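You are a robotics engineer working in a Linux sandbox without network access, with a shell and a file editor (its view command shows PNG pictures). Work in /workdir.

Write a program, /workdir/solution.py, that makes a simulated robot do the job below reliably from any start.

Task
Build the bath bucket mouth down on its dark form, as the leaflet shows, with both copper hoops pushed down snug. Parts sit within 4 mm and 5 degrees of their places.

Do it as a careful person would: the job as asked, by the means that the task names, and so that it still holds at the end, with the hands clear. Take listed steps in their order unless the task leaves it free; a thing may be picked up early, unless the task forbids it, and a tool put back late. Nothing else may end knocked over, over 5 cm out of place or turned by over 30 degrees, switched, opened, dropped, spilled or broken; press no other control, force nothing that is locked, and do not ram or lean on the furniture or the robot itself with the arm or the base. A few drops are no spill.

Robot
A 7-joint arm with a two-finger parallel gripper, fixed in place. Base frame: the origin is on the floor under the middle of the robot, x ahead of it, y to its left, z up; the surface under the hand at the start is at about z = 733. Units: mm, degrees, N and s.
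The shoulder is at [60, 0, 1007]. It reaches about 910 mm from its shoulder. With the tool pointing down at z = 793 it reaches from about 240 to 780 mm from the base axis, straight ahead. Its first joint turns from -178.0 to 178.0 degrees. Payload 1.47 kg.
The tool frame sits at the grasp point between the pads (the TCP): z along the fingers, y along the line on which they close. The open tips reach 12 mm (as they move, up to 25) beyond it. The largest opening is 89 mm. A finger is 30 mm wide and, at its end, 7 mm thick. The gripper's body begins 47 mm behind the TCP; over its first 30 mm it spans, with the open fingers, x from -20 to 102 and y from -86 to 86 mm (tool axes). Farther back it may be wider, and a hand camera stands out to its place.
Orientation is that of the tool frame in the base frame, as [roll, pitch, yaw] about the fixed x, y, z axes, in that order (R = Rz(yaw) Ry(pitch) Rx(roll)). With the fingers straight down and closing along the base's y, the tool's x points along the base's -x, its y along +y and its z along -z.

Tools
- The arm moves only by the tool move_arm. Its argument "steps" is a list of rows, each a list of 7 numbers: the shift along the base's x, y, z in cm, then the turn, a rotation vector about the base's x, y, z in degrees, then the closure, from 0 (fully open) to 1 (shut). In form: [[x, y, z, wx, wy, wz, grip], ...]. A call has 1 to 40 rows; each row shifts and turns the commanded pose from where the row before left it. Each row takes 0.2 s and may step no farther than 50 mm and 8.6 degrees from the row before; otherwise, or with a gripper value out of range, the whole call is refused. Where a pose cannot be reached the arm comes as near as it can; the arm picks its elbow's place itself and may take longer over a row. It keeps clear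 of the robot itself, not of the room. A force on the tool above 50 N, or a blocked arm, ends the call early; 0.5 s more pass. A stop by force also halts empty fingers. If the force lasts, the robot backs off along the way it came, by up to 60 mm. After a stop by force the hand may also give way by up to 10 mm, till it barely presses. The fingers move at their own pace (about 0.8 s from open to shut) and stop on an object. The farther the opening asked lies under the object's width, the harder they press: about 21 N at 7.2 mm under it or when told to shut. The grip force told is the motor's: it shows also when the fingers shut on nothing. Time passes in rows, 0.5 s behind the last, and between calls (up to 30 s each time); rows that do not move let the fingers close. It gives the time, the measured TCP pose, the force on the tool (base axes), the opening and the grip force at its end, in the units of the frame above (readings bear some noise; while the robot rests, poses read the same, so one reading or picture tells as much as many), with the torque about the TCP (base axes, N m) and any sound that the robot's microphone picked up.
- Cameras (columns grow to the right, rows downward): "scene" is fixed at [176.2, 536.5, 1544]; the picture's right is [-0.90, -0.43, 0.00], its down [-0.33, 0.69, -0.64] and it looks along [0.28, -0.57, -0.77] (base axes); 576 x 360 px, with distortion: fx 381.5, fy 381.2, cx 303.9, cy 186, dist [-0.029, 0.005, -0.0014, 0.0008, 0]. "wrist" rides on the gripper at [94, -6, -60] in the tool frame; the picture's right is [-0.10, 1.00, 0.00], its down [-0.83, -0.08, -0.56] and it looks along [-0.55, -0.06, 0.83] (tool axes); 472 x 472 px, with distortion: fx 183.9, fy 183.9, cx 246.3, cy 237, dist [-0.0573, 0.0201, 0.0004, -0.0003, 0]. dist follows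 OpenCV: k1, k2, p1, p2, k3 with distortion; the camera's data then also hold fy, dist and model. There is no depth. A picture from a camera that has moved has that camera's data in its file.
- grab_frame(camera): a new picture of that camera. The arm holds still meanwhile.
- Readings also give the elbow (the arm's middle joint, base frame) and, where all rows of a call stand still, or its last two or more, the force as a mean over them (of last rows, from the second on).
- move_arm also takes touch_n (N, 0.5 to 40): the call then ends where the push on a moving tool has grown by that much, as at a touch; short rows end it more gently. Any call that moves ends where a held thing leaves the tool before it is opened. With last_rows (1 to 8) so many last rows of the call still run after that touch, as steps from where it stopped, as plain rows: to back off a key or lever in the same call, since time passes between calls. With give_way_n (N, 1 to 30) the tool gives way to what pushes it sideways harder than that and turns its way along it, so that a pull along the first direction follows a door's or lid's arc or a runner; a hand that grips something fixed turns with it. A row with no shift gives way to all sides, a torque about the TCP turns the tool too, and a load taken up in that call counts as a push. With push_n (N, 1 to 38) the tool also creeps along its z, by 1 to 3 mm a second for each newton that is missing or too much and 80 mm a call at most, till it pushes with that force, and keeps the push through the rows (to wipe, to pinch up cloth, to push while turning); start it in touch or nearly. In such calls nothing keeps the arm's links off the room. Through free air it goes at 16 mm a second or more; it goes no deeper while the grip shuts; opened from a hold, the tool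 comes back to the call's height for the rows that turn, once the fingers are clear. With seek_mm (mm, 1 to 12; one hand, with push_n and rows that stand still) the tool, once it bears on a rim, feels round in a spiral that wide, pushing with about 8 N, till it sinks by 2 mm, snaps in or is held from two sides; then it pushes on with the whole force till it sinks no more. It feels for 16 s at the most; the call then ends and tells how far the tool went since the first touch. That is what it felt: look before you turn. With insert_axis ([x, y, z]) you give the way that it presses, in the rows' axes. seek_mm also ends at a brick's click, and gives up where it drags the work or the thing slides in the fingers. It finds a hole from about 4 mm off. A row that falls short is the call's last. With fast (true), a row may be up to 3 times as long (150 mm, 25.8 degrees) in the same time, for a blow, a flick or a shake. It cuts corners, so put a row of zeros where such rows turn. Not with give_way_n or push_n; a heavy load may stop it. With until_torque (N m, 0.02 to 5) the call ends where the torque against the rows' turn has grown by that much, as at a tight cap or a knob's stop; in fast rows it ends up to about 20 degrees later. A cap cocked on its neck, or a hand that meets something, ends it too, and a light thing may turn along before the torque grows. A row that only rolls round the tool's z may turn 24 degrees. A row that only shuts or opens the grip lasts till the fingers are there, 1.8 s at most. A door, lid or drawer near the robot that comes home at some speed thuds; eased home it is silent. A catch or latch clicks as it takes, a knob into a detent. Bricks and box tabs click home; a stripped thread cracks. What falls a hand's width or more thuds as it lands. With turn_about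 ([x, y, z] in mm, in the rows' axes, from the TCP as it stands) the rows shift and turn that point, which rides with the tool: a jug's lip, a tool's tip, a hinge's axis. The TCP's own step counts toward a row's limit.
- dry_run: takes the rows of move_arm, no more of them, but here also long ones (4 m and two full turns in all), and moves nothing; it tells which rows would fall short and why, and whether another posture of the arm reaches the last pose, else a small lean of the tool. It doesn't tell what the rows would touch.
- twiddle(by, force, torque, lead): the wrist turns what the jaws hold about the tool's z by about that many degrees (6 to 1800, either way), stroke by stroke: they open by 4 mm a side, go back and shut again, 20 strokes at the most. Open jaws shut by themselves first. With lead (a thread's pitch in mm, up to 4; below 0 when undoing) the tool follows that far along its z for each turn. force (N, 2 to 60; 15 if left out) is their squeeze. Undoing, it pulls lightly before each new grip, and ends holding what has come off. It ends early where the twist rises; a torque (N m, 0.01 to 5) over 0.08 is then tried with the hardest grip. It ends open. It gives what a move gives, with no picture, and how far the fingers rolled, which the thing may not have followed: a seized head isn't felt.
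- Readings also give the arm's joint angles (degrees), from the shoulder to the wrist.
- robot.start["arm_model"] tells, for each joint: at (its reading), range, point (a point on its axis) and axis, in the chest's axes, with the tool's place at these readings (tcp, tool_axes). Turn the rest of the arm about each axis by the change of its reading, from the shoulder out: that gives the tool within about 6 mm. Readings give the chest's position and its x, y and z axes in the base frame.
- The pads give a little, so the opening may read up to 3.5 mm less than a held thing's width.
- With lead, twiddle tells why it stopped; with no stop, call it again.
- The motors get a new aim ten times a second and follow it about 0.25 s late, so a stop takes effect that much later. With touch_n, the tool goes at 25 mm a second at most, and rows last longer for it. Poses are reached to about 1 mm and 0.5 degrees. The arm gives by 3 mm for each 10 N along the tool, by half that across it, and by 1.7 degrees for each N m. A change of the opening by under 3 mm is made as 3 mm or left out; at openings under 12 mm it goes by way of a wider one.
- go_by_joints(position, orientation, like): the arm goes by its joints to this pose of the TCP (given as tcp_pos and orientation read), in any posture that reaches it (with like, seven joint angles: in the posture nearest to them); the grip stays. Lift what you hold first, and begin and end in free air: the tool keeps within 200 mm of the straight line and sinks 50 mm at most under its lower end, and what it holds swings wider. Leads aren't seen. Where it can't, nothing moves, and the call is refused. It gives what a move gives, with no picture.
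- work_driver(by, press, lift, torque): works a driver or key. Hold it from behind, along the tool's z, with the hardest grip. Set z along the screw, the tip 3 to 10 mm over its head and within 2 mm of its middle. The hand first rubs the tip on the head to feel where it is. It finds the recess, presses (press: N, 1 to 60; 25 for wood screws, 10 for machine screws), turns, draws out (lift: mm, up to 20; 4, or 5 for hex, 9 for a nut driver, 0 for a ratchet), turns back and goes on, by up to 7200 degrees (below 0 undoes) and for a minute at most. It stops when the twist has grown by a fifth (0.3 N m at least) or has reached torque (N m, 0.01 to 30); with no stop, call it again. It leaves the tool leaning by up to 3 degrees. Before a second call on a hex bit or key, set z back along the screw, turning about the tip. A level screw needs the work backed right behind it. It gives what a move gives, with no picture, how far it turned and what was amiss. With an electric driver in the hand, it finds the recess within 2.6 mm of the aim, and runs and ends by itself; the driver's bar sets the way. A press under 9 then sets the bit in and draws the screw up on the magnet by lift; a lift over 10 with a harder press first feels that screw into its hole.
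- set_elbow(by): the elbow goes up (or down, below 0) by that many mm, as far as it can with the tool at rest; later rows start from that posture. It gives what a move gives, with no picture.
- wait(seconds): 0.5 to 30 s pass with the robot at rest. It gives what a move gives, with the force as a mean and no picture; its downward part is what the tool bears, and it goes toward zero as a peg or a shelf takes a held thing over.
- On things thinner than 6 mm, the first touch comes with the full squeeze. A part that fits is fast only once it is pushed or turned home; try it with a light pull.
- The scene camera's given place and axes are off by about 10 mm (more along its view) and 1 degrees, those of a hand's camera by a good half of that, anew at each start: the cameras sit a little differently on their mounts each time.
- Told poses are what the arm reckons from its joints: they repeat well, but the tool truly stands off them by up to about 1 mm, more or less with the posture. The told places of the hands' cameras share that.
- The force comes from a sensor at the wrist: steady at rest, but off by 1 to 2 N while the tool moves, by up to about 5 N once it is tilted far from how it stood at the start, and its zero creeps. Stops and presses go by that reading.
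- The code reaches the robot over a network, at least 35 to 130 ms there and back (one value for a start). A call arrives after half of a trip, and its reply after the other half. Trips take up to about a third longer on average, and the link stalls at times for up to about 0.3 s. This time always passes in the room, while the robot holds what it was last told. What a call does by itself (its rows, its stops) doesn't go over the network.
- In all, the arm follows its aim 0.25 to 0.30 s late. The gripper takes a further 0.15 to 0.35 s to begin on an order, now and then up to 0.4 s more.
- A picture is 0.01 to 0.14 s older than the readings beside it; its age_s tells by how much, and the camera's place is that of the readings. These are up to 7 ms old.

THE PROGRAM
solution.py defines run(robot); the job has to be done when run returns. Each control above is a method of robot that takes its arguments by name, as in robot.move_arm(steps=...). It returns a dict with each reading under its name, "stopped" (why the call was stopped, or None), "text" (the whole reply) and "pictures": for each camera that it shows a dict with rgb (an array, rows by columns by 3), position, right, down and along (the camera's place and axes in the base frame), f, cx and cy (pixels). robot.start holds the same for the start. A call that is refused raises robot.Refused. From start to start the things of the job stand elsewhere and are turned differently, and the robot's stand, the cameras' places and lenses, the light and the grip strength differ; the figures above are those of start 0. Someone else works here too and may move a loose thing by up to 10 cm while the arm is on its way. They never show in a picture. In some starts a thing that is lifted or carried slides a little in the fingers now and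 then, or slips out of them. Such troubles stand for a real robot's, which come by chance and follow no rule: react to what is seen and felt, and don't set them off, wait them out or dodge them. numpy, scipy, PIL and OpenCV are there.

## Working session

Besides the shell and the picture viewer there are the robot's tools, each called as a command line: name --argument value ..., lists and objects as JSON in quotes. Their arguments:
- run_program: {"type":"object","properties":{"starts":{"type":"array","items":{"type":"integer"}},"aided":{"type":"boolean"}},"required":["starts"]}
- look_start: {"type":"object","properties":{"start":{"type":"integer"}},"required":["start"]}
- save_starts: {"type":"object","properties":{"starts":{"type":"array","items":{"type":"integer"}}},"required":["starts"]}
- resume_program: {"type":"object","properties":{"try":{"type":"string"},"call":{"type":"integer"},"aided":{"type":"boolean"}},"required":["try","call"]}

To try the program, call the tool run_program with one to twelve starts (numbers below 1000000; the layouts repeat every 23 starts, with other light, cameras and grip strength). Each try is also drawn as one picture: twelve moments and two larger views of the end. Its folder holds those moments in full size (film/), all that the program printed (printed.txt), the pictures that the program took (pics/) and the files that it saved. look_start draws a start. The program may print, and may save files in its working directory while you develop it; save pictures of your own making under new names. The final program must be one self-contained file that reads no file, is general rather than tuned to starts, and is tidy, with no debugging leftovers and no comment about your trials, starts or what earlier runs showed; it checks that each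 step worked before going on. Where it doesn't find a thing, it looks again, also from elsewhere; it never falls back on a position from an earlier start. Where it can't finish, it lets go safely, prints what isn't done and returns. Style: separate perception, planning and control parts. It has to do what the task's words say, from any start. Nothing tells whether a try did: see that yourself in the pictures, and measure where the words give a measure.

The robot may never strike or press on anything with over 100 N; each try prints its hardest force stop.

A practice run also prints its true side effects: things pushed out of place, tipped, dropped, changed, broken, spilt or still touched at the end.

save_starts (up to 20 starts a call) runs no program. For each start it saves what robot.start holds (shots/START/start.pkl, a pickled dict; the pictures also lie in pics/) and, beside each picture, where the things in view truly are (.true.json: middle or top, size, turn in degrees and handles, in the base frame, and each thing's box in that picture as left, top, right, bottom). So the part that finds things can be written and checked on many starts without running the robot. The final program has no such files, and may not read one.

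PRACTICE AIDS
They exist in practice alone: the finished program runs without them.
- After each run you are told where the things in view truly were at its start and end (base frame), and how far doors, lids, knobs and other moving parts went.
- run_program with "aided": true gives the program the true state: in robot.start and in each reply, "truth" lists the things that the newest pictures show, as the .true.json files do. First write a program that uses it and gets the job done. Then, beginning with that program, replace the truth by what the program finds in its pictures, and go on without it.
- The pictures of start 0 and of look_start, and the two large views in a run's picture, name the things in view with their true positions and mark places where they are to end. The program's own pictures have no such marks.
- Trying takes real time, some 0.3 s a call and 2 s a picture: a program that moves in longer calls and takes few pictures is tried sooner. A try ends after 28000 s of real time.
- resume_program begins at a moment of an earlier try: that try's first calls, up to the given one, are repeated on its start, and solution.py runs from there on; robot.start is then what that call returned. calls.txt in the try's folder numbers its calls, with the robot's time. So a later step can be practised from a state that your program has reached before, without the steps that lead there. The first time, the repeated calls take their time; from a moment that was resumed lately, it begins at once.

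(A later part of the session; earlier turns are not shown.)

View /workdir/runs/038_start51/film/07_1374s.png

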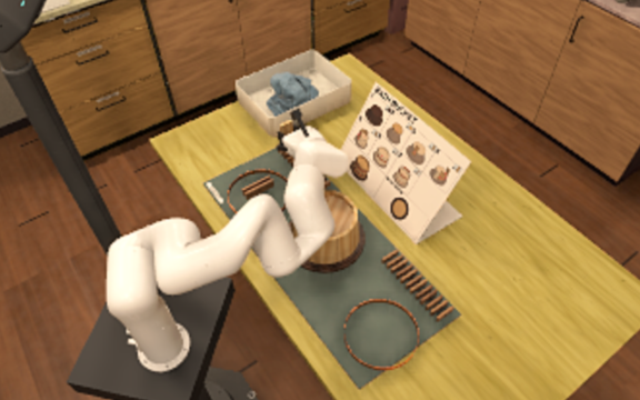

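```bash
cd /workdir && ls && wc -l src/*.py && cat src/40_space.py src/50_arm.py
```

```text
__pycache__
build.sh
c.py
dev.py
e1.py
e2.py
e3.py
e4.py
e5.py
e6.py
e7.py
e8.py
e9.py
ed.py
h.sh
hp.py
lib.py
m1.py
m2.py
m3.py
mont.py
old
p.py
pics
runs
shots
solution.py
src
start0
t.py
t2.py
t3.py
t4.py
truth.py
v
x1.py
x2.py
x3.py
   107 src/00_base.py
   125 src/10_shapes.py
   103 src/20_kit.py
   190 src/30_view.py
    76 src/31_board.py
    78 src/32_lines.py
   399 src/33_parts.py
   216 src/40_space.py
   112 src/41_grips.py
   261 src/42_plans.py
    90 src/50_arm.py
   129 src/60_scout.py
   189 src/61_handler.py
   217 src/62_builder.py
  2292 total
# ======================================================================================
# Planning: reach and clearance
# ======================================================================================

LIFT = 36.0
HOVER = 6.0
ARM_RADIUS = 60.0
SPARE = 5.0
LEAST_SPARE = 1.5


class Kinematics:
    """The arm's joints, from the model that the robot tells."""

    def __init__(self, start):
        model = start["arm_model"]
        chest = shift(*start["chest position"])
        chest[:3, :3] = np.transpose(start["chest axes"])
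        self.rest = np.array(model["at"])
        self.low, self.high = np.transpose(model["range"])
        self.points = apply(chest, model["point"])
        self.axes = unit(model["axis"] @ chest[:3, :3].T)
        self.tool = chest @ frame(model["tcp"], model["tool_axes"][2], x=model["tool_axes"][0])
        self.shoulder = self.points[0]
        self.span = np.linalg.norm(self.points[[3, 5]] - self.points[[0, 3]], axis=1).sum()
        wrist = apply(inverse(self.tool), self.points[5])
        self.wrist_offset, self.wrist_depth = np.hypot(*wrist[:2]), -wrist[2]

    def bearing(self, point):
        return heading(point - self.shoulder)

    def forward(self, joints):
        """The tool's pose, and a point on and the direction of each joint's axis."""
        spin, offset = np.eye(3), np.zeros(3)
        points, axes = np.empty((7, 3)), np.empty((7, 3))
        for k, angle in enumerate(np.radians(joints - self.rest)):
            points[k], axes[k] = spin @ self.points[k] + offset, spin @ self.axes[k]
            spin = spin @ cv2.Rodrigues(self.axes[k] * angle)[0]
            offset = points[k] - spin @ self.points[k]
        pose = shift(*offset)
        pose[:3, :3] = spin
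        return pose @ self.tool, points, axes

    def slack(self, joints):
        """How far the arm is from its limits: in degrees for the joints, in mm for the stretch."""
        stretch = np.linalg.norm(self.forward(joints)[1][5] - self.shoulder)
        return min(*(joints - self.low), *(self.high - joints), self.span - stretch)

    def solve(self, pose, joints, elbow_up=False, spare=SPARE):
        """The joints nearest to the given ones that reach the pose with some slack to spare, or None."""
        joints = np.array(joints, float)
        for _ in range(25):
            now, points, axes = self.forward(joints)
            error = np.r_[(pose[:3, 3] - now[:3, 3]) / 300, cv2.Rodrigues(pose[:3, :3] @ now[:3, :3].T)[0].ravel()]
            if np.abs(error).max() < 0.002:
                joints[6] = wrap(joints[6]) if elbow_up else joints[6]
                return joints if self.slack(joints) > spare else None
            jacobian = np.vstack([np.cross(axes, now[:3, 3] - points).T / 300, axes.T])
            jacobian[:, 2] *= not elbow_up
            step = jacobian.T @ np.linalg.solve(jacobian @ jacobian.T + 0.001 * np.eye(6), error)
            joints += np.degrees(step / max(1, np.abs(step).max() / 0.5))
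        return None

    def may_reach(self, pose):
        x, y, z = (self.shoulder - pose[:3, 3]) @ pose[:3, :3]
        return np.hypot(np.hypot(x, y) - self.wrist_offset, z + self.wrist_depth) < self.span

    def posture(self, pose, spare=SPARE):
        """The joints that reach the pose with the elbow up, or None."""
        if not self.may_reach(pose):
            return None
        seed = np.array([self.bearing(apply(pose, (0, 0, -self.wrist_depth))), 15, 0, 110, 0, 60, 0.0])
        now = self.forward(seed)[0]
        now = turn(*unit(np.cross(now[:3, 2], pose[:3, 2])) * angle_between(now[:3, 2], pose[:3, 2])) @ now
        seed[6] = heading(pose[:3, 0] @ now[:3, :3])
        return self.solve(pose, seed, elbow_up=True, spare=spare)

    def follow(self, poses):
        """The joints at the end of straight moves through the poses, or None."""
        joints = self.posture(poses[0])
        for a, b in zip(poses, poses[1:]):
            for pose in between(a, b, 60, 15):
                joints = None if joints is None else self.solve(pose, joints)
        return joints

    def sweep(self, start, goal):
        """The joints and the tool's poses on the way as all joints turn evenly."""
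        count = int(np.abs((goal - start) * [3, 3, 2, 3, 2, 2, 1]).max() / 10) + 3
        return [(joints, self.forward(joints)[0]) for joints in np.linspace(start, goal, count)]

    def forearm(self, joints):
        """Points along the middle of the arm from the elbow to the wrist."""
        tool, points, _ = self.forward(joints)
        return np.vstack([np.linspace(points[3], points[5], 8), apply(tool, [0, 0, -self.wrist_depth])])


class Hand:
    """The shape of the gripper with its camera and wrist."""

    def __init__(self, camera):
        x, y, z = camera
        self.fixed = [((20, x + 20), (y - 22, y + 22), (z - 50, z + 13)), ((-40, 40), (-40, 40), (-290, -175))]
        self.shapes = {}

    def at(self, pose, gap):
        gap = round(gap)
        if gap not in self.shapes:
            boxes = [box(*ranges, spacing=40) for ranges in hand_boxes(gap) + self.fixed]
            self.shapes[gap] = sum(boxes[1:], boxes[0])
        return Thing(self.shapes[gap], pose)


class Space:
    """The things that a move has to keep clear of."""

    def __init__(self, things):
        self.things = list(things)
        self.centres = np.array([thing.centre for thing in self.things])
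        self.radii = np.array([thing.shape.radius for thing in self.things])
        self.cloud = np.vstack([apply(thing.pose, thing.shape.edges[:, 0]) for thing in self.things])

    def clearance(self, body, limit=10.0):
        """The room between a body and the things, up to the limit."""
        near = np.linalg.norm(self.centres - body.centre, axis=1) < self.radii + body.shape.radius + limit
        corners = body.corners
        return min([body.distance(self.cloud, limit).min()]
                   + [self.things[k].distance(corners, limit).min() for k in np.flatnonzero(near)])

    def distance(self, points, limit=10.0):
        return min(thing.distance(points, limit).min() for thing in self.things)


class Planner:
    """Checks moves for reach and clearance. A load is a thing whose pose is given in the tool's frame."""

    def __init__(self, start, camera):
        self.kinematics, self.hand = Kinematics(start), Hand(camera)

    def downward(self, point, twist, pitch=0.0):
        """The tool pointing down at a point, its camera turned by the twist from the far side."""
        return (shift(*point) @ turn(0, 0, self.kinematics.bearing(point) - twist) @ turn(180, 0, 0)
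                @ turn(0, pitch, 0))

    def room(self, space, pose, gap, load=None, limit=10.0):
        bodies = [self.hand.at(pose, gap)] + ([Thing(load.shape, pose @ load.pose)] if load else [])
        return min(space.clearance(body, limit) for body in bodies)

    def is_clear(self, space, poses, gap, load=None, margin=2.0, step=15.0):
        """Whether straight moves through the poses keep the margin."""
        way = [poses[0]] + [pose for a, b in zip(poses, poses[1:]) for pose in between(a, b, step, 10)]
        return all(self.room(space, pose, gap, load, margin + 1) >= margin for pose in way)

    def arm_is_clear(self, space, joints):
        return joints is not None and space.distance(self.kinematics.forearm(joints), ARM_RADIUS) >= ARM_RADIUS

    def upright(self, space, tips, across):
        """The shut hand pointing down with its tips at a point, and the fingers' width along a direction."""
        for x in (across, -across):
            pose = frame(tips + fingertip(0) * UP, -UP, x=x)
            joints = self.kinematics.follow([moved(pose, LIFT * UP), pose])
            if self.room(space, pose, 0) > 0 and self.arm_is_clear(space, joints):
                return pose
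        raise Trouble("the fingers have no room to push")

    def can_hover(self, space, pose):
        """Whether the open hand can be at this pose with room to spare."""
        return (self.room(space, pose, WIDE_OPEN, limit=25) > 22
                and self.arm_is_clear(space, self.kinematics.posture(pose)))

    def ascent(self, space, pose, joints, gap, load=None):
        """Poses, with their joints, that lead up from a pose: straight up where they can, else aside or turning."""
        kinematics, margin = self.kinematics, self.room(space, pose, gap, load, 6.0) - 1.5
        for _ in range(30):
            here, spare = pose[:3, 3], min(kinematics.slack(joints) - 0.1, SPARE)
            inward = -level(kinematics.bearing(here))
            easing = 6 * unit(difference(pose, self.downward(here, 0.9 * joints[6]))[1])
            for share, spin in itertools.product((0, 0.3, -0.3, 0.8, -0.8, 3, -3), (0 * UP, easing)):
                goal = moved(pose, 20 * unit(UP + share * inward), spin)
                reached = kinematics.solve(goal, joints, spare=spare)
                if reached is not None and self.is_clear(space, between(pose, goal, 11, 10), gap, load, margin):
                    pose, joints = goal, reached
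                    yield pose, joints
                    break
            else:
                return

    def stops(self, start, goal):
        """The joints at which a swing has to stop over so that the tool does not sag on its way."""
        first, middle, last = (self.kinematics.forward(q)[0] for q in (start, (start + goal) / 2, goal))
        sag = (first[:3, 3] + last[:3, 3]) / 2 - middle[:3, 3]
        if sag[2] < 40 and np.linalg.norm(sag) < 170:
            return [goal]
        joints = self.kinematics.solve(moved(middle, max(sag[2], 0) * UP), (start + goal) / 2)
        joints = (start + goal) / 2 if joints is None else joints
        return self.stops(start, joints) + self.stops(joints, goal)

    def swing_is_clear(self, space, start, goal, gap, load):
        return all(self.room(space, pose, gap, load, 25) > 20 and self.arm_is_clear(space, joints)
                   for joints, pose in self.kinematics.sweep(start, goal))

    def route(self, space, start, joints, goal, gap, load):
        """The poses to rise through, the joints to swing through, and the poses that lead down to the goal."""
        ways = [(start, joints)], [(goal, self.kinematics.posture(goal, LEAST_SPARE))]
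        if ways[1][0][1] is not None and self.room(space, goal, gap, load) > -0.5:
            ascents = [self.ascent(space, *way[0], gap, load) for way in ways]
            for height in (max if load else min)(start[2, 3], goal[2, 3]) + np.arange(-5, 450, 20):
                for way, ascent in zip(ways, ascents):
                    while way[-1][0][2, 3] < height and (step := next(ascent, None)):
                        way.append(step)
                first, last = (way[-1][1] for way in ways)
                stops = self.stops(first, last)
                if all(self.swing_is_clear(space, *leg, gap, load) for leg in zip([first] + stops, stops)):
                    return [pose for pose, _ in ways[0][1:]], stops, [pose for pose, _ in reversed(ways[1])]
        raise Trouble("there is no free way to a pose")


# ======================================================================================
# Control: the arm
# ======================================================================================


def camera_pose(picture):
    return frame(picture["position"], picture["along"], x=picture["right"])


class Arm:
    """Moves and readings. Each move starts from the measured pose, so errors do not add up."""

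    def __init__(self, robot):
        self.robot = robot
        self.note(robot.start)
        self.opening = self.gap
        self.mount = inverse(self.pose) @ camera_pose(robot.start["pictures"]["wrist"])

    def note(self, reply):
        self.pose, self.joints = pose_of(reply), np.array(reply["joint angles"])
        self.gap, self.force = reply["finger_gap"], np.array(reply["force"])
        self.stopped = reply.get("stopped")

    def row(self, offset=(0, 0, 0), spin=(0, 0, 0)):
        closure = np.clip(1 - self.opening / WIDE_OPEN, 0, 1)
        return [float(value) for value in (*np.divide(offset, 10), *spin, closure)]

    def run_rows(self, rows, **options):
        for first in range(0, len(rows), 40):
            try:
                self.note(self.robot.move_arm(steps=rows[first:first + 40], **options))
            except self.robot.Refused as refusal:
                raise Trouble(f"a move was refused: {refusal}") from refusal
            if self.stopped:
                break

    def rows_through(self, poses, step, step_angle=8.0):
        way = [self.pose]
        for pose in poses:
            way += between(way[-1], pose, step, step_angle)
        return [self.row(*difference(a, b)) for a, b in zip(way, way[1:])]

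    def move(self, *poses, step=40.0):
        """Goes straight through the poses, so many mm a row."""
        self.run_rows(self.rows_through(poses, step) + [self.row()])
        if self.stopped:
            raise Trouble(f"a move was stopped: {self.stopped}")

    def move_by(self, offset, step=40.0):
        self.move(moved(self.pose, offset), step=step)

    def settle(self, pose, step=40.0):
        """Goes to the pose, and makes up for what it falls short by."""
        self.move(pose, step=step)
        offset, spin = difference(self.pose, pose)
        if np.linalg.norm(offset) > 0.3 or np.linalg.norm(spin) > 0.15:
            self.move(pose)
        if np.linalg.norm(difference(self.pose, pose)[0]) > 3:
            raise Trouble("the arm fell short of a pose")

    def touch(self, *poses, force, step=2.0):
        """Goes through the poses until the push has grown by the force. Tells how far short it stayed."""
        self.run_rows(self.rows_through(poses, step), touch_n=float(force))
        return float(np.linalg.norm(difference(self.pose, poses[-1])[0]))

    def rest(self):
        """Holds still for a steady reading of the force."""
        self.run_rows([self.row()] * 2)
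        return self.force

    def grip(self, opening):
        self.opening = opening
        self.run_rows([self.row()] * 2)

    def swing(self, way, joints):
        """Goes to the joints, or else straight through the poses that they lead along."""
        angles = Rotation.from_matrix(way[-1][:3, :3]).as_euler("xyz", degrees=True)
        try:
            self.note(self.robot.go_by_joints(position=way[-1][:3, 3].tolist(), orientation=angles.tolist(),
                                              like=joints.tolist()))
        except self.robot.Refused:
            self.move(*way)
        if self.stopped:
            raise Trouble(f"a move was stopped: {self.stopped}")

    def look(self):
        picture = self.robot.grab_frame(camera="wrist")["pictures"]["wrist"]
        return View(picture, self.pose, self.mount, self.pose, self.gap)
```

```bash
cd /workdir && cat src/42_plans.py src/60_scout.py
```

```text
# ======================================================================================
# Planning: what to do with which part
# ======================================================================================

# A part is gripped, lifted by the vector `lift` and set down at the pose `place`.
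Transfer = collections.namedtuple("Transfer", "part grasp lift place")
# The fingers go along the poses of the `way`, and so push a part through the poses of the `track`.
Push = collections.namedtuple("Push", "part opening way track")

GRIP_COSTS = (20, 32, 70)
EASY_REACH = 490.0
RUN_UP = 2.5
OVERHANG = BOTTOM_DEPTH + 5


def both_ways(*values):
    return [0] + [sign * value for value in values for sign in (1, -1)]


def whereabouts(stave):
    return (*np.round(stave.centre[:2] / 20), round(heading(stave.pose[:3, 2]) / 20))


class Strategy:
    """Finds the next move for a part. Each method gives None where it sees no way."""

    def __init__(self, planner, bench):
        self.planner, self.bench, self.kit = planner, bench, bench.kit
        self.pushed_from, self.failed_at = [], []

    def failures(self, pose):
        """How often a grip at about this pose has gone wrong."""
        return sum(max(map(np.linalg.norm, difference(pose, failed))) < 9 for failed in self.failed_at)

    def way_out(self, space, part):
        """A lift that takes nothing else along."""
        least = min(space.clearance(part), 0) - 1.2
        for way in [UP] + list(unit(UP + 0.4 * level(np.arange(0, 360, 45)))):
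            if all(space.clearance(part.moved(lift * way)) > least for lift in np.arange(3, LIFT, 4)):
                return LIFT * way
        return None

    def can_set_down(self, space, load, width, place):
        planner, pose = self.planner, place @ inverse(load.pose)
        above, behind = moved(pose, LIFT * UP), pose @ shift(0, 0, -LIFT)
        return (pose[2, 2] < 0.1 and planner.is_clear(space, [pose, behind], width + 16, margin=1.5, step=LIFT)
                and planner.arm_is_clear(space, planner.kinematics.follow([above, behind, pose]))
                and planner.room(space, above, width, load) > 0)

    def transfers(self, part, grips, places, limit=np.inf, without=None):
        """The ways to take the part in one of the grips to one of the places, within a limit of cost."""
        space = Space(self.bench.others(part, without))
        lift = self.way_out(space, part)
        grips = [grip for grip in grips if grip.cost < limit and lift is not None]
        found = [grasp._replace(cost=grasp.cost + 15 * self.failures(grasp.pose))
                 for grasp in grasps(self.planner, space, part, grips)]
        found = [grasp for grasp in found if grasp.cost < limit]
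        for grasp in sorted(found, key=lambda grasp: grasp.cost + 3 * grasp.cramp)[:25]:
            load = Thing(part.shape, inverse(grasp.pose) @ part.pose)
            for place in places:
                if self.can_set_down(space, load, grasp.grip.width, place):
                    yield Transfer(part, grasp, lift, place)

    def free_places(self, part, places, least):
        """Those of the places that leave this much room to the other loose parts, the roomiest first."""
        rivals = [other for other in self.bench.loose if other is not part]
        rooms = [min([separation(Thing(part.shape, place), other, 60.0) for other in rivals], default=60)
                 for place in places]
        return [places[k] for k in np.argsort(np.negative(rooms), kind="stable") if rooms[k] > least]

    def slot_places(self, stave):
        places = [self.bench.board @ self.kit.in_slot(slot, side, 2.0) for slot in self.kit.slots for side in (1, -1)]
        return self.free_places(stave, places, 12)

    def flat_places(self, stave):
        kit, fixed = self.kit, Space(self.bench.fixtures)
        spots = [(*(kit.slots[k] + 15 * level(yaw))[:2], kit.slot_height, yaw)
                 for k in (2, 8, 3, 9, 1, 7, 4, 10) for yaw in (180, 0)]
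        spots += [(*kit.slots[k][:2], kit.slot_height, yaw) for k in (2, 3, 8, 9) for yaw in (90, 270)]
        spots += itertools.product((10, -60, -130), (-190, 190, -260, -330, 330), [0], range(0, 360, 45))
        lying = shift(0, 0, kit.stave_thickness / 2) @ turn(0, 90, 0) @ turn(0, 0, 180 * (stave.pose[2, 0] > 0))
        places = [self.bench.board @ shift(x, y, z + HOVER) @ turn(0, 0, yaw) @ lying for x, y, z, yaw in spots]
        return self.free_places(
            stave, [place for place in places if fixed.clearance(Thing(kit.stave, place)) > HOVER - 0.5], 20)

    def for_bottom(self, bottom):
        """Takes the bottom by its upper side and lays it on the form so far out that the lower finger has room."""
        poses = (bottom.pose @ turn(0, 0, spin) for spin in range(0, 360, 30))
        bottom.pose = max(poses, key=lambda pose: pose[2, 0])
        home = self.bench.places["the bottom"].pose
        places = [home @ turn(0, 0, spin) @ shift(OVERHANG, 0, 0) @ turn(flip, 0, 0)
                  for spin in range(0, 360, 30) for flip in (0, 180)]
        bearing = self.planner.kinematics.bearing(home[:3, 3])
        places.sort(key=lambda place: abs(abs(wrap(heading(-place[:3, 0]) - bearing)) - 65))
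        return next(self.transfers(bottom, bottom_grips(self.kit), places), None)

    def nudge(self, offset, spin):
        """For a bottom that is off by this much: the outward normal of a side, a point on it, and how to push.

        A push through the middle shifts the bottom, and a slanting one turns it.
        """
        home = self.bench.places["the bottom"]
        outward = max(level(heading(home.pose[:3, 0]) + np.arange(0, 360, 30)), key=lambda side: side @ offset)
        along = np.cross(UP, outward)
        point = home.centre + offset + self.kit.bottom_apothem * outward
        if np.linalg.norm(offset) < 3 and abs(spin) > 1.2:
            stroke = 2.3 * np.clip(spin, -6, 6)
            return outward, point, -abs(stroke) * outward - stroke * along
        return outward, point + np.clip(self.kit.bottom_apothem * unit(offset) @ along, -13, 13) * along, -offset

    def for_hoop(self, hoop):
        """Takes a hoop by its wall and lowers it round the bucket until the inner finger is just over the rim."""
        kit, board = self.kit, self.bench.board
        over = board @ shift(0, 0, kit.rim + HOOP_DEPTH + 2 - kit.hoop_height / 2)
        places = [over @ turn(0, 0, spin) for spin in range(0, 360, 30)]
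        places.sort(key=lambda place: abs(np.hypot(*apply(place, (kit.hoop_radii[0], 0, 0))[:2]) - EASY_REACH))
        for limit, pose in itertools.product((1, 20), [hoop.pose @ turn(0, 0, spin) for spin in range(0, 360, 20)]):
            hoop.pose = pose
            for move in self.transfers(hoop, hoop_grips(kit, hoop), places, limit):
                return move
        return None

    def dipped(self, move):
        """A hoop's place, tipped down about the fingertips until the hoop nearly meets the wall."""
        kit, hoop = self.kit, move.part.shape
        hinge = shift(kit.hoop_radii[kit.hoops.index(hoop)], 0, kit.hoop_height / 2 - HOOP_DEPTH)
        for dip, inward in itertools.product(np.arange(14, 0, -0.5), np.arange(0, 8, 0.25)):
            pose = move.place @ shift(-inward, 0, 0) @ hinge @ turn(0, -dip, 0) @ inverse(hinge)
            x, y, z = apply(inverse(self.bench.board) @ pose, hoop.corners).T
            if (np.hypot(x, y) - kit.outer_radius(z)).min() > 1.3:
                return pose
        return move.place

    def again(self, move, part):
        """The same transfer for the part as it has been seen since."""
        return next(self.transfers(part, [move.grasp.grip], [move.place]), None)

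    def to_seat(self, stave, seat):
        return next(self.transfers(stave, face_grips(self.kit), [seat]), None)

    def along_wall(self, stave, seat):
        """Takes a stave that stands beside its seat, and barely lifts it."""
        found = grasps(self.planner, Space(self.bench.others(stave)), stave, face_grips(self.kit))
        return next((Transfer(stave, grasp, 1.5 * UP, seat) for grasp in found), None)

    def to_slot(self, stave, limit, without=None):
        """Stands a stave up in a rack, where its narrow end can be taken by the faces."""
        grips = side_grips(self.kit, stave, (14, 22, 35, 45, 55), (18, 28, 38))
        if not self.bench.is_racked(stave):
            grips += face_grips(self.kit)
        return next(self.transfers(stave, grips, self.slot_places(without or stave), limit, without), None)

    def to_flat(self, stave, limit):
        """Lays a stave down at a spot from which it can be stood up."""
        grips = side_grips(self.kit, stave, both_ways(14, 24, 35, 45, 55), both_ways(14, 28, 38))
        dead_ends = set()
        for move in self.transfers(stave, grips, self.flat_places(stave), limit):
            laid = Thing(stave.shape, move.place).moved(-HOVER * UP)
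            if id(move.place) not in dead_ends and self.to_slot(laid, GRIP_COSTS[0], stave):
                return move
            dead_ends.add(id(move.place))
        return None

    def is_open(self, space, stave):
        """Whether there is a good grip on a lying stave."""
        grips = side_grips(self.kit, stave, both_ways(14, 24, 35, 45), both_ways(14, 28))
        good = grasps(self.planner, space, stave, [grip for grip in grips if grip.cost < GRIP_COSTS[0]])
        return any(grasp.cost < GRIP_COSTS[0] for grasp in good) and self.way_out(space, stave) is not None

    def tracks(self, space, stave):
        """Where to push a lying stave, which way, and the poses that it is free to go through.

        The end that is pushed follows the finger, and the other one runs along the stave's length.
        """
        own = frame(stave.centre, UP, x=stave.pose[:3, 2])
        half, face = self.kit.stave_length / 2, np.copysign(1, stave.pose[2, 0])
        least = min(space.clearance(stave.moved(2 * UP)), 1) - 1.5

        def is_free(pose):
            part = Thing(stave.shape, moved(pose, 2 * UP))
            return self.bench.is_over_table(part.centre) and space.clearance(part) > least

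        for end, slant in itertools.product((1, -1), (0, 90, -90, 45, -45)):
            ahead, aside, _ = 5 * level(slant)
            step = (own @ shift(-end * (half + ahead), 0, 0) @ turn(0, 0, end * np.degrees(aside / half / 2))
                    @ shift(end * half, 0, 0) @ inverse(own))
            if abs(slant) == 90:
                along, direction = 0.75 * end * half, np.sign(slant) * own[:3, 1]
                point = (2 if face > 0 else -5, face * np.sign(slant) * self.kit.stave_width(along) / 2, along)
            else:
                point, direction = (4.5 * face, 0, end * half), -end * own[:3, 0]
            poses = (np.linalg.matrix_power(step, count) @ stave.pose for count in range(1, 21))
            yield apply(stave.pose, point), direction, list(itertools.takewhile(is_free, poses))

    def finger_way(self, space, start, gap, offsets, least):
        """The start shifted by the offsets for as long as the hand can follow, unless that ends too soon."""
        planner, kinematics = self.planner, self.planner.kinematics

        def is_free(pose):
            return kinematics.may_reach(pose) and planner.room(space, pose, gap, limit=2) > 0.8

        way = list(itertools.takewhile(is_free, (moved(start, offset) for offset in offsets)))
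        if len(way) < least or not planner.is_clear(space, [way[0], moved(way[0], LIFT * UP)], gap, margin=0.8):
            return []
        joints = kinematics.posture(moved(way[0], LIFT * UP))
        for count, pose in enumerate(way):
            joints = None if joints is None else kinematics.solve(pose, joints)
            if not planner.arm_is_clear(space, joints):
                return way[:count]
        return way

    def pushes(self, space, stave):
        """The pushes that the hand can give a lying stave."""
        for point, direction, track in self.tracks(space, stave):
            offsets = [-RUN_UP * direction] + [apply(pose @ inverse(stave.pose), point) - point for pose in track]
            counts, edge = list(range(4, len(track) + 1, 4)), frame(point, UP, x=direction)
            depths = [depth for depth in (8.5, 6, 4.5, 3) if space.distance(apply(edge, [(-5, 0, -depth)])) > 0.8]
            for gap, local in itertools.takewhile(lambda _: counts, itertools.chain(*map(pushers, depths[:2]))):
                way = self.finger_way(space, edge @ local, gap, offsets, counts[0] + 1)
                while counts and len(way) > counts[0]:
                    count = counts.pop(0)
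                    yield Push(stave, gap, way[:count + 1], track[:count])

    def into_the_open(self, stave, most):
        """The first of at most so many pushes that bring a stave to where it can be gripped well."""
        space = Space(self.bench.others(stave))
        if abs(stave.pose[2, 2]) > 0.5 or self.is_open(space, stave):
            return None
        queue, seen = [(stave, [])], {whereabouts(part) for part in self.pushed_from + [stave]}
        for part, before in itertools.islice(queue, 40):
            onward = []
            for move in sorted(self.pushes(space, part), key=lambda move: len(move.track)):
                goal, nearly = (self.bench.settled(Thing(stave.shape, move.track[k])) for k in (-1, -3))
                if self.is_open(space, goal) and self.is_open(space, nearly):
                    return (before + [move])[0]
                if whereabouts(goal) not in seen and len(before) + 1 < most:
                    seen.add(whereabouts(goal))
                    onward.append((goal, before + [move]))
            queue += onward[::-1]
        return None

    def preparations(self, staves, levels):
        """Moves that bring one of the staves nearer to standing in a rack, the safest first."""
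        for limit, most in levels:
            yield from (self.to_slot(stave, limit) for stave in staves)
            yield from (self.to_flat(stave, limit) for stave in staves)
            yield from (self.into_the_open(stave, most) for stave in staves if most)

    def next_for_seat(self, seat):
        """The next move towards filling a seat. Staves that the growing wall would shut in come first."""
        bench, kit = self.bench, self.kit
        staves = sorted(bench.loose_of(kit.stave), key=lambda stave: -stave.centre[2])
        wall = [part for part in bench.places.values() if part.shape is kit.stave]
        urgent = [stave for stave in staves if np.linalg.norm((stave.centre - bench.board[:3, 3])[:2]) < 165
                  and not self.is_open(Space(bench.fixtures + wall), stave)]
        moves = itertools.chain(
            (self.to_seat(stave, seat) for stave in urgent), self.preparations(urgent, zip(GRIP_COSTS, (0, 1))),
            (self.to_seat(stave, seat) for stave in staves), self.preparations(staves, zip(GRIP_COSTS, (0, 1, 3))))
        return next(filter(None, moves), None)


# ======================================================================================
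# Control: looking round and getting about
# ======================================================================================

SURVEY_PASSES = ((-60, 230, -130, 5), (70, 210, 0, 30), (40, 220, 120, 15))
SURVEY_SIDES = (-350, -175, 0, 190, 380)
FORM_SIDES = (-150, -90, -30, 30, 90, 150)


class Scout:
    """The arm with what it knows of its bench."""

    def __init__(self, robot):
        self.arm = Arm(robot)
        self.planner = Planner(robot.start, self.arm.mount[:3, 3])
        self.kinematics = self.planner.kinematics
        self.bench = self.load = None

    def swing(self, joints):
        self.arm.swing([pose for _, pose in self.kinematics.sweep(self.arm.joints, joints)], joints)

    def travel(self, goal):
        """Goes to a pose in free air, over everything on the bench."""
        arm = self.arm
        space = Space(self.bench.others())
        up, stops, down = self.planner.route(space, arm.pose, arm.joints, goal, arm.gap, self.load)
        if up:
            arm.move(*up)
        for joints in stops:
            self.swing(joints)
        arm.move(*down, step=22)

    def viewpoint(self, point, twist, pitch):
        """The downward pose at the point, drawn in as far as the reach asks for."""
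        inward = -level(self.kinematics.bearing(point))
        for way in (*range(0, 200, 20), -40, -80, -120):
            pose = self.planner.downward(point + way * inward, twist, pitch)
            if self.kinematics.posture(pose) is not None:
                return pose
        raise Trouble("a viewpoint is out of reach")

    def look_from(self, pose):
        self.travel(pose)
        return self.arm.look()

    def look_from_above(self, point):
        self.swing(self.kinematics.posture(self.viewpoint(point, 0, 15)))
        self.arm.rest()
        return self.arm.look()

    def look_round(self, point=None):
        """Views from three sides, of the whole bench or of the surroundings of a point."""
        views, board, sides = [], self.bench.board, SURVEY_SIDES
        if point is not None:
            sides = np.clip(apply(inverse(board), point)[1], -270, 300) + np.array([-90, 90])
        for x, height, twist, pitch in SURVEY_PASSES[::1 if self.arm.joints[6] < 0 else -1]:
            views += [self.look_from(self.viewpoint(apply(board, (x, y, height)), twist, pitch)) for y in sides]
            sides = sides[::-1]
        return views

    def beside_form(self, side, radius, height):
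        """The tool pointing down beside the form's axis, its camera outward; side 0 is the far one."""
        centre = self.bench.board[:3, 3]
        outward = level(self.kinematics.bearing(centre) - side)
        return frame(centre + radius * outward + height * UP, -UP, x=outward)

    def look_at_form(self):
        """Slanting views of what stands on the form, from all round and between the open fingers."""
        space, views = Space(self.bench.others()), []
        for side in FORM_SIDES[::1 if self.arm.joints[6] < 0 else -1]:
            poses = (self.beside_form(side, radius, 175) for radius in (130, 100, 70, 40))
            for pose in itertools.islice((pose for pose in poses if self.planner.can_hover(space, pose)), 1):
                self.travel(pose)
                if not views:
                    self.arm.grip(WIDE_OPEN)
                views.append(self.arm.look())
        if len(views) < 3:
            raise Trouble("there is no room to look at the form")
        return views

    def look_closely(self, pose):
        """Views from beside a pose and from the pose itself, where the hand stays."""
        space, arm = Space(self.bench.others()), self.arm
        for back, aside in itertools.product((20, 50, 90), (45, -45)):
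            way = [pose @ shift(0, aside, -back), pose @ shift(0, 0, -back), pose]
            if (self.planner.is_clear(space, way[:2], arm.gap, margin=8)
                    and self.planner.is_clear(space, way[1:], arm.gap, margin=0)
                    and self.planner.arm_is_clear(space, self.kinematics.follow(way))):
                first = self.look_from(way[0])
                arm.move(*way[1:], step=20)
                return [first, arm.look()]
        return self.look_round(pose[:3, 3]) + [self.look_from(pose)]

    def find_bench(self):
        """Finds the board, calibrates the camera on it and finds all parts."""
        arm = self.arm
        views = [View(picture, np.eye(4), camera_pose(picture), arm.pose, arm.gap)
                 for picture in arm.robot.start["pictures"].values()]
        height = self.kinematics.shoulder[2] - 268
        for bearings in ((), (-40, 20, 80), (140, -100)):
            views += [self.look_from_above(480 * level(bearing) + (height + 400) * UP) for bearing in bearings]
            board = find_board(views, height)
            overview = [self.look_from_above(apply(board, (-40, y, 340))) for y in (150, -150)]
            views += overview
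            self.bench = Bench(Kit(1.0), find_board(views, height))
            close = overview + self.look_round()
            kit, board, score = calibrate(close, self.bench.board)
            if score > 0.38:
                self.bench = Bench(kit, board)
                self.feel_height()
                self.bench.survey(close)
                return
        raise Trouble("the work board was not found")

    def feel_height(self):
        """Touches the form's top, and corrects the heights that the camera tells."""
        arm, kit, board = self.arm, self.bench.kit, self.bench.board
        contact = self.planner.downward(apply(board, (0, 0, kit.deck + fingertip(0))), arm.joints[6] / 2)
        self.travel(moved(contact, 130 * UP))
        arm.grip(0)
        arm.move(moved(contact, 6 * UP))
        if arm.touch(moved(contact, -7 * UP), force=3, step=0.7) < 1.5:
            raise Trouble("the form was not felt where it was seen")
        error = arm.pose[2, 3] - contact[2, 3] + 0.3
        arm.mount[2, 3] -= error
        self.bench = Bench(kit, moved(board, error * UP))
        arm.move(moved(contact, 130 * UP))
```

```bash
cd /workdir && cat src/61_handler.py src/62_builder.py
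```

```text
# ======================================================================================
# Control: handling parts
# ======================================================================================

# How far the downward hand gives for each newton on it.
GIVE = np.array([0.15, 0.15, 0.3])


class Handler(Scout):
    """Carries out transfers and pushes. `job` is the transfer of the part in the hand."""

    def __init__(self, robot):
        super().__init__(robot)
        self.strategy = self.job = self.just_seen = None

    def reach_in(self, pose):
        """Goes the last bit of the way to a part, and gives up if the fingers meet something."""
        start = self.arm.pose
        if self.arm.touch(pose, force=8, step=4) > 3:
            self.arm.move(start, step=15)
            raise Trouble("the fingers met something on their way in")
        self.arm.move(pose)

    def pick(self, move):
        """Has a close look at the part, grips it and lifts it. Tells whether the plan still held."""
        arm = self.arm
        arm.grip(move.grasp.opening)
        if move.part is self.just_seen:
            self.travel(move.grasp.before)
        else:
            self.just_seen = self.bench.find_again(self.look_closely(move.grasp.before), move.part)
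            before, move = arm.pose, self.strategy.again(move, self.just_seen)
            if move is None or max(map(np.linalg.norm, difference(before, move.grasp.before))) > 25:
                return False
            arm.opening = move.grasp.opening
            arm.move(move.grasp.before, step=15)
        self.just_seen = None
        self.strategy.failed_at.append(move.grasp.pose)
        self.reach_in(move.grasp.pose)
        self.bench.loose.remove(move.part)
        self.job, self.load = move, Thing(move.part.shape, inverse(move.grasp.pose) @ move.part.pose)
        self.close_on(move.grasp)
        self.pull_free(move.lift)
        self.check_grip()
        self.strategy.failed_at.pop()
        return True

    def pull_free(self, lift):
        """Lifts the load gently. A stave that is stuck upright is rocked to and fro until it comes."""
        arm, start, part = self.arm, self.arm.pose, self.job.part
        stands = part.shape is self.bench.kit.stave and abs(part.pose[2, 2]) > 0.9
        for lean in both_ways(*[18] * 6) if stands else both_ways(3):
            if lean:
                self.rock(start @ turn(0, lean, 0))
            if arm.touch(moved(arm.pose, lift), force=np.clip(10 + arm.force[2], 4, 10), step=4) < 10:
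                if lean:
                    self.check_load()
                return
        self.rock(start)
        raise Trouble("a part did not come free")

    def rock(self, attitude):
        """Turns the hand into an attitude about the load's far end, keeping up a light pull."""
        arm, space = self.arm, Space(self.bench.others())
        way = [arm.pose] + between(arm.pose, attitude, np.inf, 4)
        for before, after in zip(way, way[1:]):
            spin, lever = difference(before, after)[1], -1.5 * arm.pose[:3, :3] @ self.load.centre
            goal = moved(arm.pose, apply(turn(*spin), lever) - lever + GIVE * (arm.force + 7 * UP), spin)
            if self.planner.room(space, goal, arm.gap) < 3 or self.kinematics.solve(goal, arm.joints) is None:
                return
            arm.touch(goal, force=8, step=4)
            self.check_grip()

    def close_on(self, grasp):
        """Shuts the fingers; again a little higher if they catch on the support."""
        arm = self.arm
        arm.grip(0)
        for height in (1.2, 2.4):
            if arm.gap > grasp.grip.width + 3.5:
                arm.grip(grasp.opening)
                arm.move(moved(grasp.pose, height * UP))
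                arm.grip(0)
        self.check_grip()

    def is_holding(self):
        width = self.job.grasp.grip.width
        return self.arm.gap > max(width - 5, width / 3)

    def check_grip(self):
        if not self.is_holding():
            raise Trouble("the part is not between the fingers")
        if self.arm.gap > self.job.grasp.grip.width + 4:
            raise Trouble("the fingers hold something other than was meant")

    def check_load(self):
        """Looks how the part sits in the hand by now."""
        self.check_grip()
        load, score = fit_load(self.arm.look(), self.load)
        if score < 0.35:
            raise Trouble("the part in the hand is not seen where it should be")
        self.load = load

    def tool_for(self, place, offset=(0, 0, 0)):
        return moved(place @ inverse(self.load.pose), offset)

    def bring_over(self, place, offset):
        """Carries the load to near its place, and makes sure that it can be set down as it sits in the hand."""
        self.travel(self.tool_for(place, offset))
        self.check_load()
        if self.planner.room(Space(self.bench.others()), self.tool_for(place), self.arm.gap) < 0:
            raise Trouble("the part has slid too far in the fingers")

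    def insert(self, place, depth, outward):
        """Lowers a stave's foot into a groove of this depth, coming from a little outward."""
        arm, across = self.arm, unit(place[:3, 0] * (1, 1, 0))
        self.bring_over(place, (depth + 25) * UP + 2 * outward * across)
        for error in (0, 0, -1.2, 1.2, -2.4, 2.4):
            entry = moved(place, (depth + 4) * UP + error * across)
            if arm.touch(self.tool_for(entry, outward * across), self.tool_for(entry), force=4, step=4) < 2.5:
                self.check_load()
                arm.settle(self.tool_for(entry), step=3)
                if arm.touch(self.tool_for(entry, -(depth + 5) * UP), force=5, step=1.5) < 6:
                    self.check_grip()
                    return
            arm.move_by(10 * UP + outward * across, step=8)
            self.check_load()
        raise Trouble("a stave's foot did not go into its groove")

    def release(self, spare=14):
        """Opens the fingers and draws them off the part. Gives the part as it was left."""
        arm = self.arm
        part = Thing(self.load.shape, arm.pose @ self.load.pose)
        arm.grip(self.job.grasp.grip.width + spare)
        self.job = self.load = None
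        arm.move(arm.pose @ shift(0, 0, -30), step=10)
        return part

    def put_aside(self, move):
        """Stands a stave in a slot, or lays it flat."""
        if move.place[2, 2] > 0.5:
            self.insert(move.place, self.bench.kit.slot_height, 0)
        else:
            self.bring_over(move.place, 30 * UP)
            self.arm.move(self.tool_for(move.place), step=10)
            self.arm.touch(self.tool_for(move.place, (1 - HOVER) * UP), force=3)
        self.bench.loose.append(self.release())

    def push(self, move):
        """Has a close look at a lying stave, pushes it if it is still there, and finds it again."""
        arm, bench, part = self.arm, self.bench, move.part
        arm.grip(move.opening)
        above = moved(move.way[0], LIFT * UP)
        if part is not self.just_seen:
            self.just_seen = bench.find_again(self.look_round(part.centre), part)
            return
        self.strategy.pushed_from.append(part)
        self.travel(above)
        self.reach_in(move.way[0])
        arm.touch(*move.way[1:], force=7, step=6)
        arm.move_by(RUN_UP * unit(difference(move.way[-1], move.way[-2])[0]))
        arm.touch(moved(arm.pose, 20 * UP), force=8, step=5)
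        guesses = [bench.settled(Thing(part.shape, pose)).moved(0 * UP, spin * UP)
                   for pose in move.track[1::2] for spin in (0, 12, -12, 25, -25)]
        self.just_seen = bench.find_again(self.look_round(guesses[-1].centre), part, guesses)

    def poise(self, tips, across):
        """Brings the shut fingertips to a point from above, and gives the tool's pose there."""
        pose = self.planner.upright(Space(self.bench.others()), tips, across)
        if self.arm.opening:
            self.arm.grip(0)
        self.travel(moved(pose, 15 * UP))
        self.reach_in(pose)
        return pose

    def let_go(self):
        """Puts back what the hand holds, or else sets it down where it is, and opens the fingers."""
        arm, job = self.arm, self.job
        if job and self.is_holding():
            goal = job.grasp.pose
            try:
                if max(map(np.linalg.norm, difference(arm.pose, goal))) > LIFT + 5:
                    self.travel(moved(goal, job.lift))
            except Trouble:
                goal = moved(arm.pose, (self.bench.table_height - arm.pose[2, 3]) * UP)
            arm.touch(goal, force=5, step=3)
            self.bench.loose.append(self.release(job.grasp.opening - job.grasp.grip.width))
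        self.job = self.load = self.just_seen = None


# ======================================================================================
# Control: the job
# ======================================================================================

MOST_STEPS = 150
MOST_TROUBLES = 7
PRESS_SIDES = (45, -135, 135, -45)


class Builder(Handler):
    """Goes through the steps of the leaflet. Each step brings the next part nearer to its place."""

    def loose_part(self, name):
        parts = self.bench.loose_of(self.bench.places[name].shape)
        if not parts:
            raise Trouble(f"{name} is not in sight")
        return parts[0]

    def inspect(self):
        gone = self.bench.review(self.look_at_form())
        if gone:
            raise Trouble(f"{gone[0]} has gone from the bucket")

    def lay_bottom(self, name):
        on_form = self.bench.loose_near(name, 75, 5)
        if on_form:
            self.centre_bottom(name, on_form)
            return
        move = self.strategy.for_bottom(self.loose_part(name))
        if move is None:
            raise Trouble("there is no way to grip the bottom")
        if self.pick(move):
            self.bring_over(move.place, 15 * UP)
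            self.arm.touch(self.tool_for(move.place, UP), force=5, step=4)
            self.check_grip()
            self.bench.loose.append(self.release(10))

    def centre_bottom(self, name, bottom):
        """Pushes the bottom by its sides until it lies true on the form."""
        bench, home = self.bench, self.bench.places[name]
        for slack in np.linspace(1.2, 2.2, 10):
            bottom = bench.find_again(self.look_at_form(), bottom, [home])
            offset = (bottom.centre - home.centre) * (1, 1, 0)
            spin = wrap(heading(bottom.pose[:3, 0]) - heading(home.pose[:3, 0]), 30)
            if max(np.linalg.norm(offset), abs(spin)) < slack:
                bench.build_in(name, bottom)
                return
            outward, point, stroke = self.strategy.nudge(offset, spin)
            start = self.poise(point + (FINGER_WIDTH / 2 + 4) * outward - 2.2 * UP, outward)
            self.arm.move(moved(start, -4 * outward), step=4)
            self.arm.settle(moved(start, stroke - 4 * outward), step=4)
            self.arm.move_by(5 * outward)
        raise Trouble("the bottom could not be centred")

    def stand_stave(self, name):
        bench, seat = self.bench, self.bench.places[name].pose
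        astray = bench.loose_near(name, 20, 45)
        if astray and astray.pose[:3, 0] @ seat[:3, 0] > 0.8 and astray.pose[2, 2] > 0:
            self.right_stave(name, astray)
            return
        move = self.strategy.next_for_seat(seat)
        if move is None:
            raise Trouble("no stave that can be gripped is in sight")
        if isinstance(move, Push):
            self.push(move)
        elif self.pick(move):
            if move.place is seat:
                self.seat_stave(name)
            else:
                self.put_aside(move)

    def seat_stave(self, name):
        """Stands the held stave in the groove, lets it lean on the form, and looks whether it does."""
        bench, kit, seat = self.bench, self.bench.kit, self.bench.places[name]
        foot = shift(0, 0, -kit.stave_length / 2)
        self.insert(seat.pose @ foot @ shift(-0.6, 0, 0) @ turn(0, 1, 0) @ inverse(foot), kit.lip - kit.floor, 6)
        self.release()
        found, score = fit([self.arm.look()], seat, bench.others(), ROUGH, STEADY)
        bench.build_in(name)
        if score < 0.45 or max(map(np.linalg.norm, difference(seat.pose, found.pose))) > 3 or len(bench.built) > STAVES:
            self.inspect()

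    def right_stave(self, name, stave):
        """Presses a stave that has risen back into the groove, or slides one that has shifted back to its seat."""
        arm, bench, seat = self.arm, self.bench, self.bench.places[name]
        out, aside, rise = (stave.centre - seat.centre) @ seat.pose[:3, :3]
        has_risen = rise > 2 and np.hypot(out, aside) < 2.5 + rise / 10
        if bench.is_hooped() or has_risen and bench.corrections[name] % 2:
            start = self.poise(apply(stave.pose, (bench.kit.stave_length / 2 + 6) * UP), seat.pose[:3, 0])
            arm.touch(moved(start, -(rise + 9) * seat.pose[:3, 2]), force=25)
            arm.move_by(10 * UP)
        else:
            move = self.strategy.along_wall(stave, seat.pose)
            if move is None:
                raise Trouble(f"there is no way to grip {name}")
            self.just_seen = stave
            self.pick(move)
            arm.touch(self.tool_for(seat.pose, max(rise, 0) * UP + move.lift), force=6, step=1)
            arm.touch(moved(arm.pose, -(max(rise, 0) + 4) * UP), force=10)
            self.release()
        bench.build_in(name, stave)
        self.inspect()

    def fit_hoop(self, name):
        if self.bench.loose_near(name, 5, 80):
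            self.press_hoop(name)
            return
        arm, move = self.arm, self.strategy.for_hoop(self.loose_part(name))
        if move is None:
            raise Trouble(f"there is no way to grip {name}")
        if not self.pick(move):
            return
        tilts = [move.place] + between(move.place, self.strategy.dipped(move), 1, 1)

        def tool_at(height):
            return min((self.tool_for(place, height * UP) for place in tilts), key=lambda pose: pose[2, 2])

        self.bring_over(move.place, 80 * UP)
        for height in (35, 15):
            arm.settle(tool_at(height), step=10)
            self.check_load()
        arm.settle(tool_at(11), step=8)
        arm.touch(tool_at(0), force=4)
        arm.touch(*between(arm.pose, self.tool_for(tilts[-1]), 1, 1), force=4)
        self.release()
        self.inspect()

    def press_hoop(self, name):
        """Pushes a hoop that hangs round the wall down at four sides, and looks how it sits then."""
        bench = self.bench
        hoop, count = bench.loose_near(name, 5, 80), bench.corrections[name]
        bench.corrections[name] += 1
        sides = level(self.kinematics.bearing(hoop.centre) + np.array(PRESS_SIDES))
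        for outward in sorted(sides, key=lambda side: side @ hoop.pose[:3, 2]):
            self.press_edge(hoop, bench.places[name], outward, (0.5, 1.2, 0)[count % 3])
        self.inspect()
        hoop = bench.loose_near(name, 5, 80)
        if hoop and bench.is_down(name, hoop.pose, min(count - 0.9, 3)):
            bench.build_in(name, hoop)
        elif count > 4:
            raise Trouble(f"{name} does not go down")

    def press_edge(self, hoop, place, outward, play):
        """Runs the fingertips down the wall, this much off it, onto the hoop's edge, and pushes it home."""
        arm, kit, origin = self.arm, self.bench.kit, self.bench.board[:3, 3]

        def on_wall(height):
            return origin + (kit.outer_radius(height) + FINGER_WIDTH / 2 + play) * outward + height * UP

        def edge_of(part):
            slope = -outward @ part.pose[:3, 2]
            return (part.centre - origin)[2] + kit.hoop_height / 2 + kit.hoop_radii.mean() * slope

        edge, home = edge_of(hoop), edge_of(place)
        start = on_wall(edge + 6) + 5 * outward
        poised = self.poise(start, outward)
        arm.settle(moved(poised, on_wall(edge + 5) - start), step=3)
        arm.touch(moved(poised, on_wall(edge - 3) - start), force=3, step=0.7)
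        if arm.pose[2, 3] - poised[2, 3] + edge + 6 > home - 1.5:
            arm.touch(moved(poised, on_wall(home - 5) - start), force=25, step=1)
        arm.move_by(5 * outward + 8 * UP)

    def missing(self):
        return [name for name in self.bench.places if name not in self.bench.built]

    def take_stock(self):
        """Finds out anew where everything is."""
        bench, views = self.bench, self.look_round()
        bench.set_board(refind_board(views, bench.kit, bench.board))
        near = self.look_at_form()
        earlier, bench.loose = bench.loose, []
        bench.review(near)
        bench.survey(views + near, earlier)

    def step(self, name):
        kit = self.bench.kit
        steps = {kit.bottom: self.lay_bottom, kit.stave: self.stand_stave}
        steps.get(self.bench.places[name].shape, self.fit_hoop)(name)

    def build(self):
        """Takes step after step, and takes stock whenever one goes wrong."""
        self.find_bench()
        self.strategy = Strategy(self.planner, self.bench)
        troubles, in_doubt = collections.Counter(), False
        for _ in range(MOST_STEPS):
            try:
                if in_doubt:
                    self.let_go()
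                    self.take_stock()
                    in_doubt = False
                if not self.missing():
                    return
                self.step(self.missing()[0])
            except (Trouble, ValueError) as trouble:
                print(f"Trouble: {trouble}.")
                in_doubt = True
                troubles[len(self.bench.built)] += 1
                if troubles[len(self.bench.built)] > MOST_TROUBLES:
                    return

    def withdraw(self):
        """Lets go, and raises the hand clear of everything."""
        self.let_go()
        arm = self.arm
        way = self.planner.ascent(Space(self.bench.others()), arm.pose, arm.joints, arm.gap)
        arm.move(*(pose for pose, _ in way if pose[2, 3] < self.bench.table_height + 260))


def run(robot):
    builder = Builder(robot)
    for stage in (builder.build, builder.withdraw):
        try:
            stage()
        except Exception as error:
            print(f"Gave up: {error}.")
    missing = builder.missing() if builder.bench else ["all parts"]
    print(f"Not in place: {', '.join(missing)}." if missing else "The bucket is built, with both hoops pushed down.")
```

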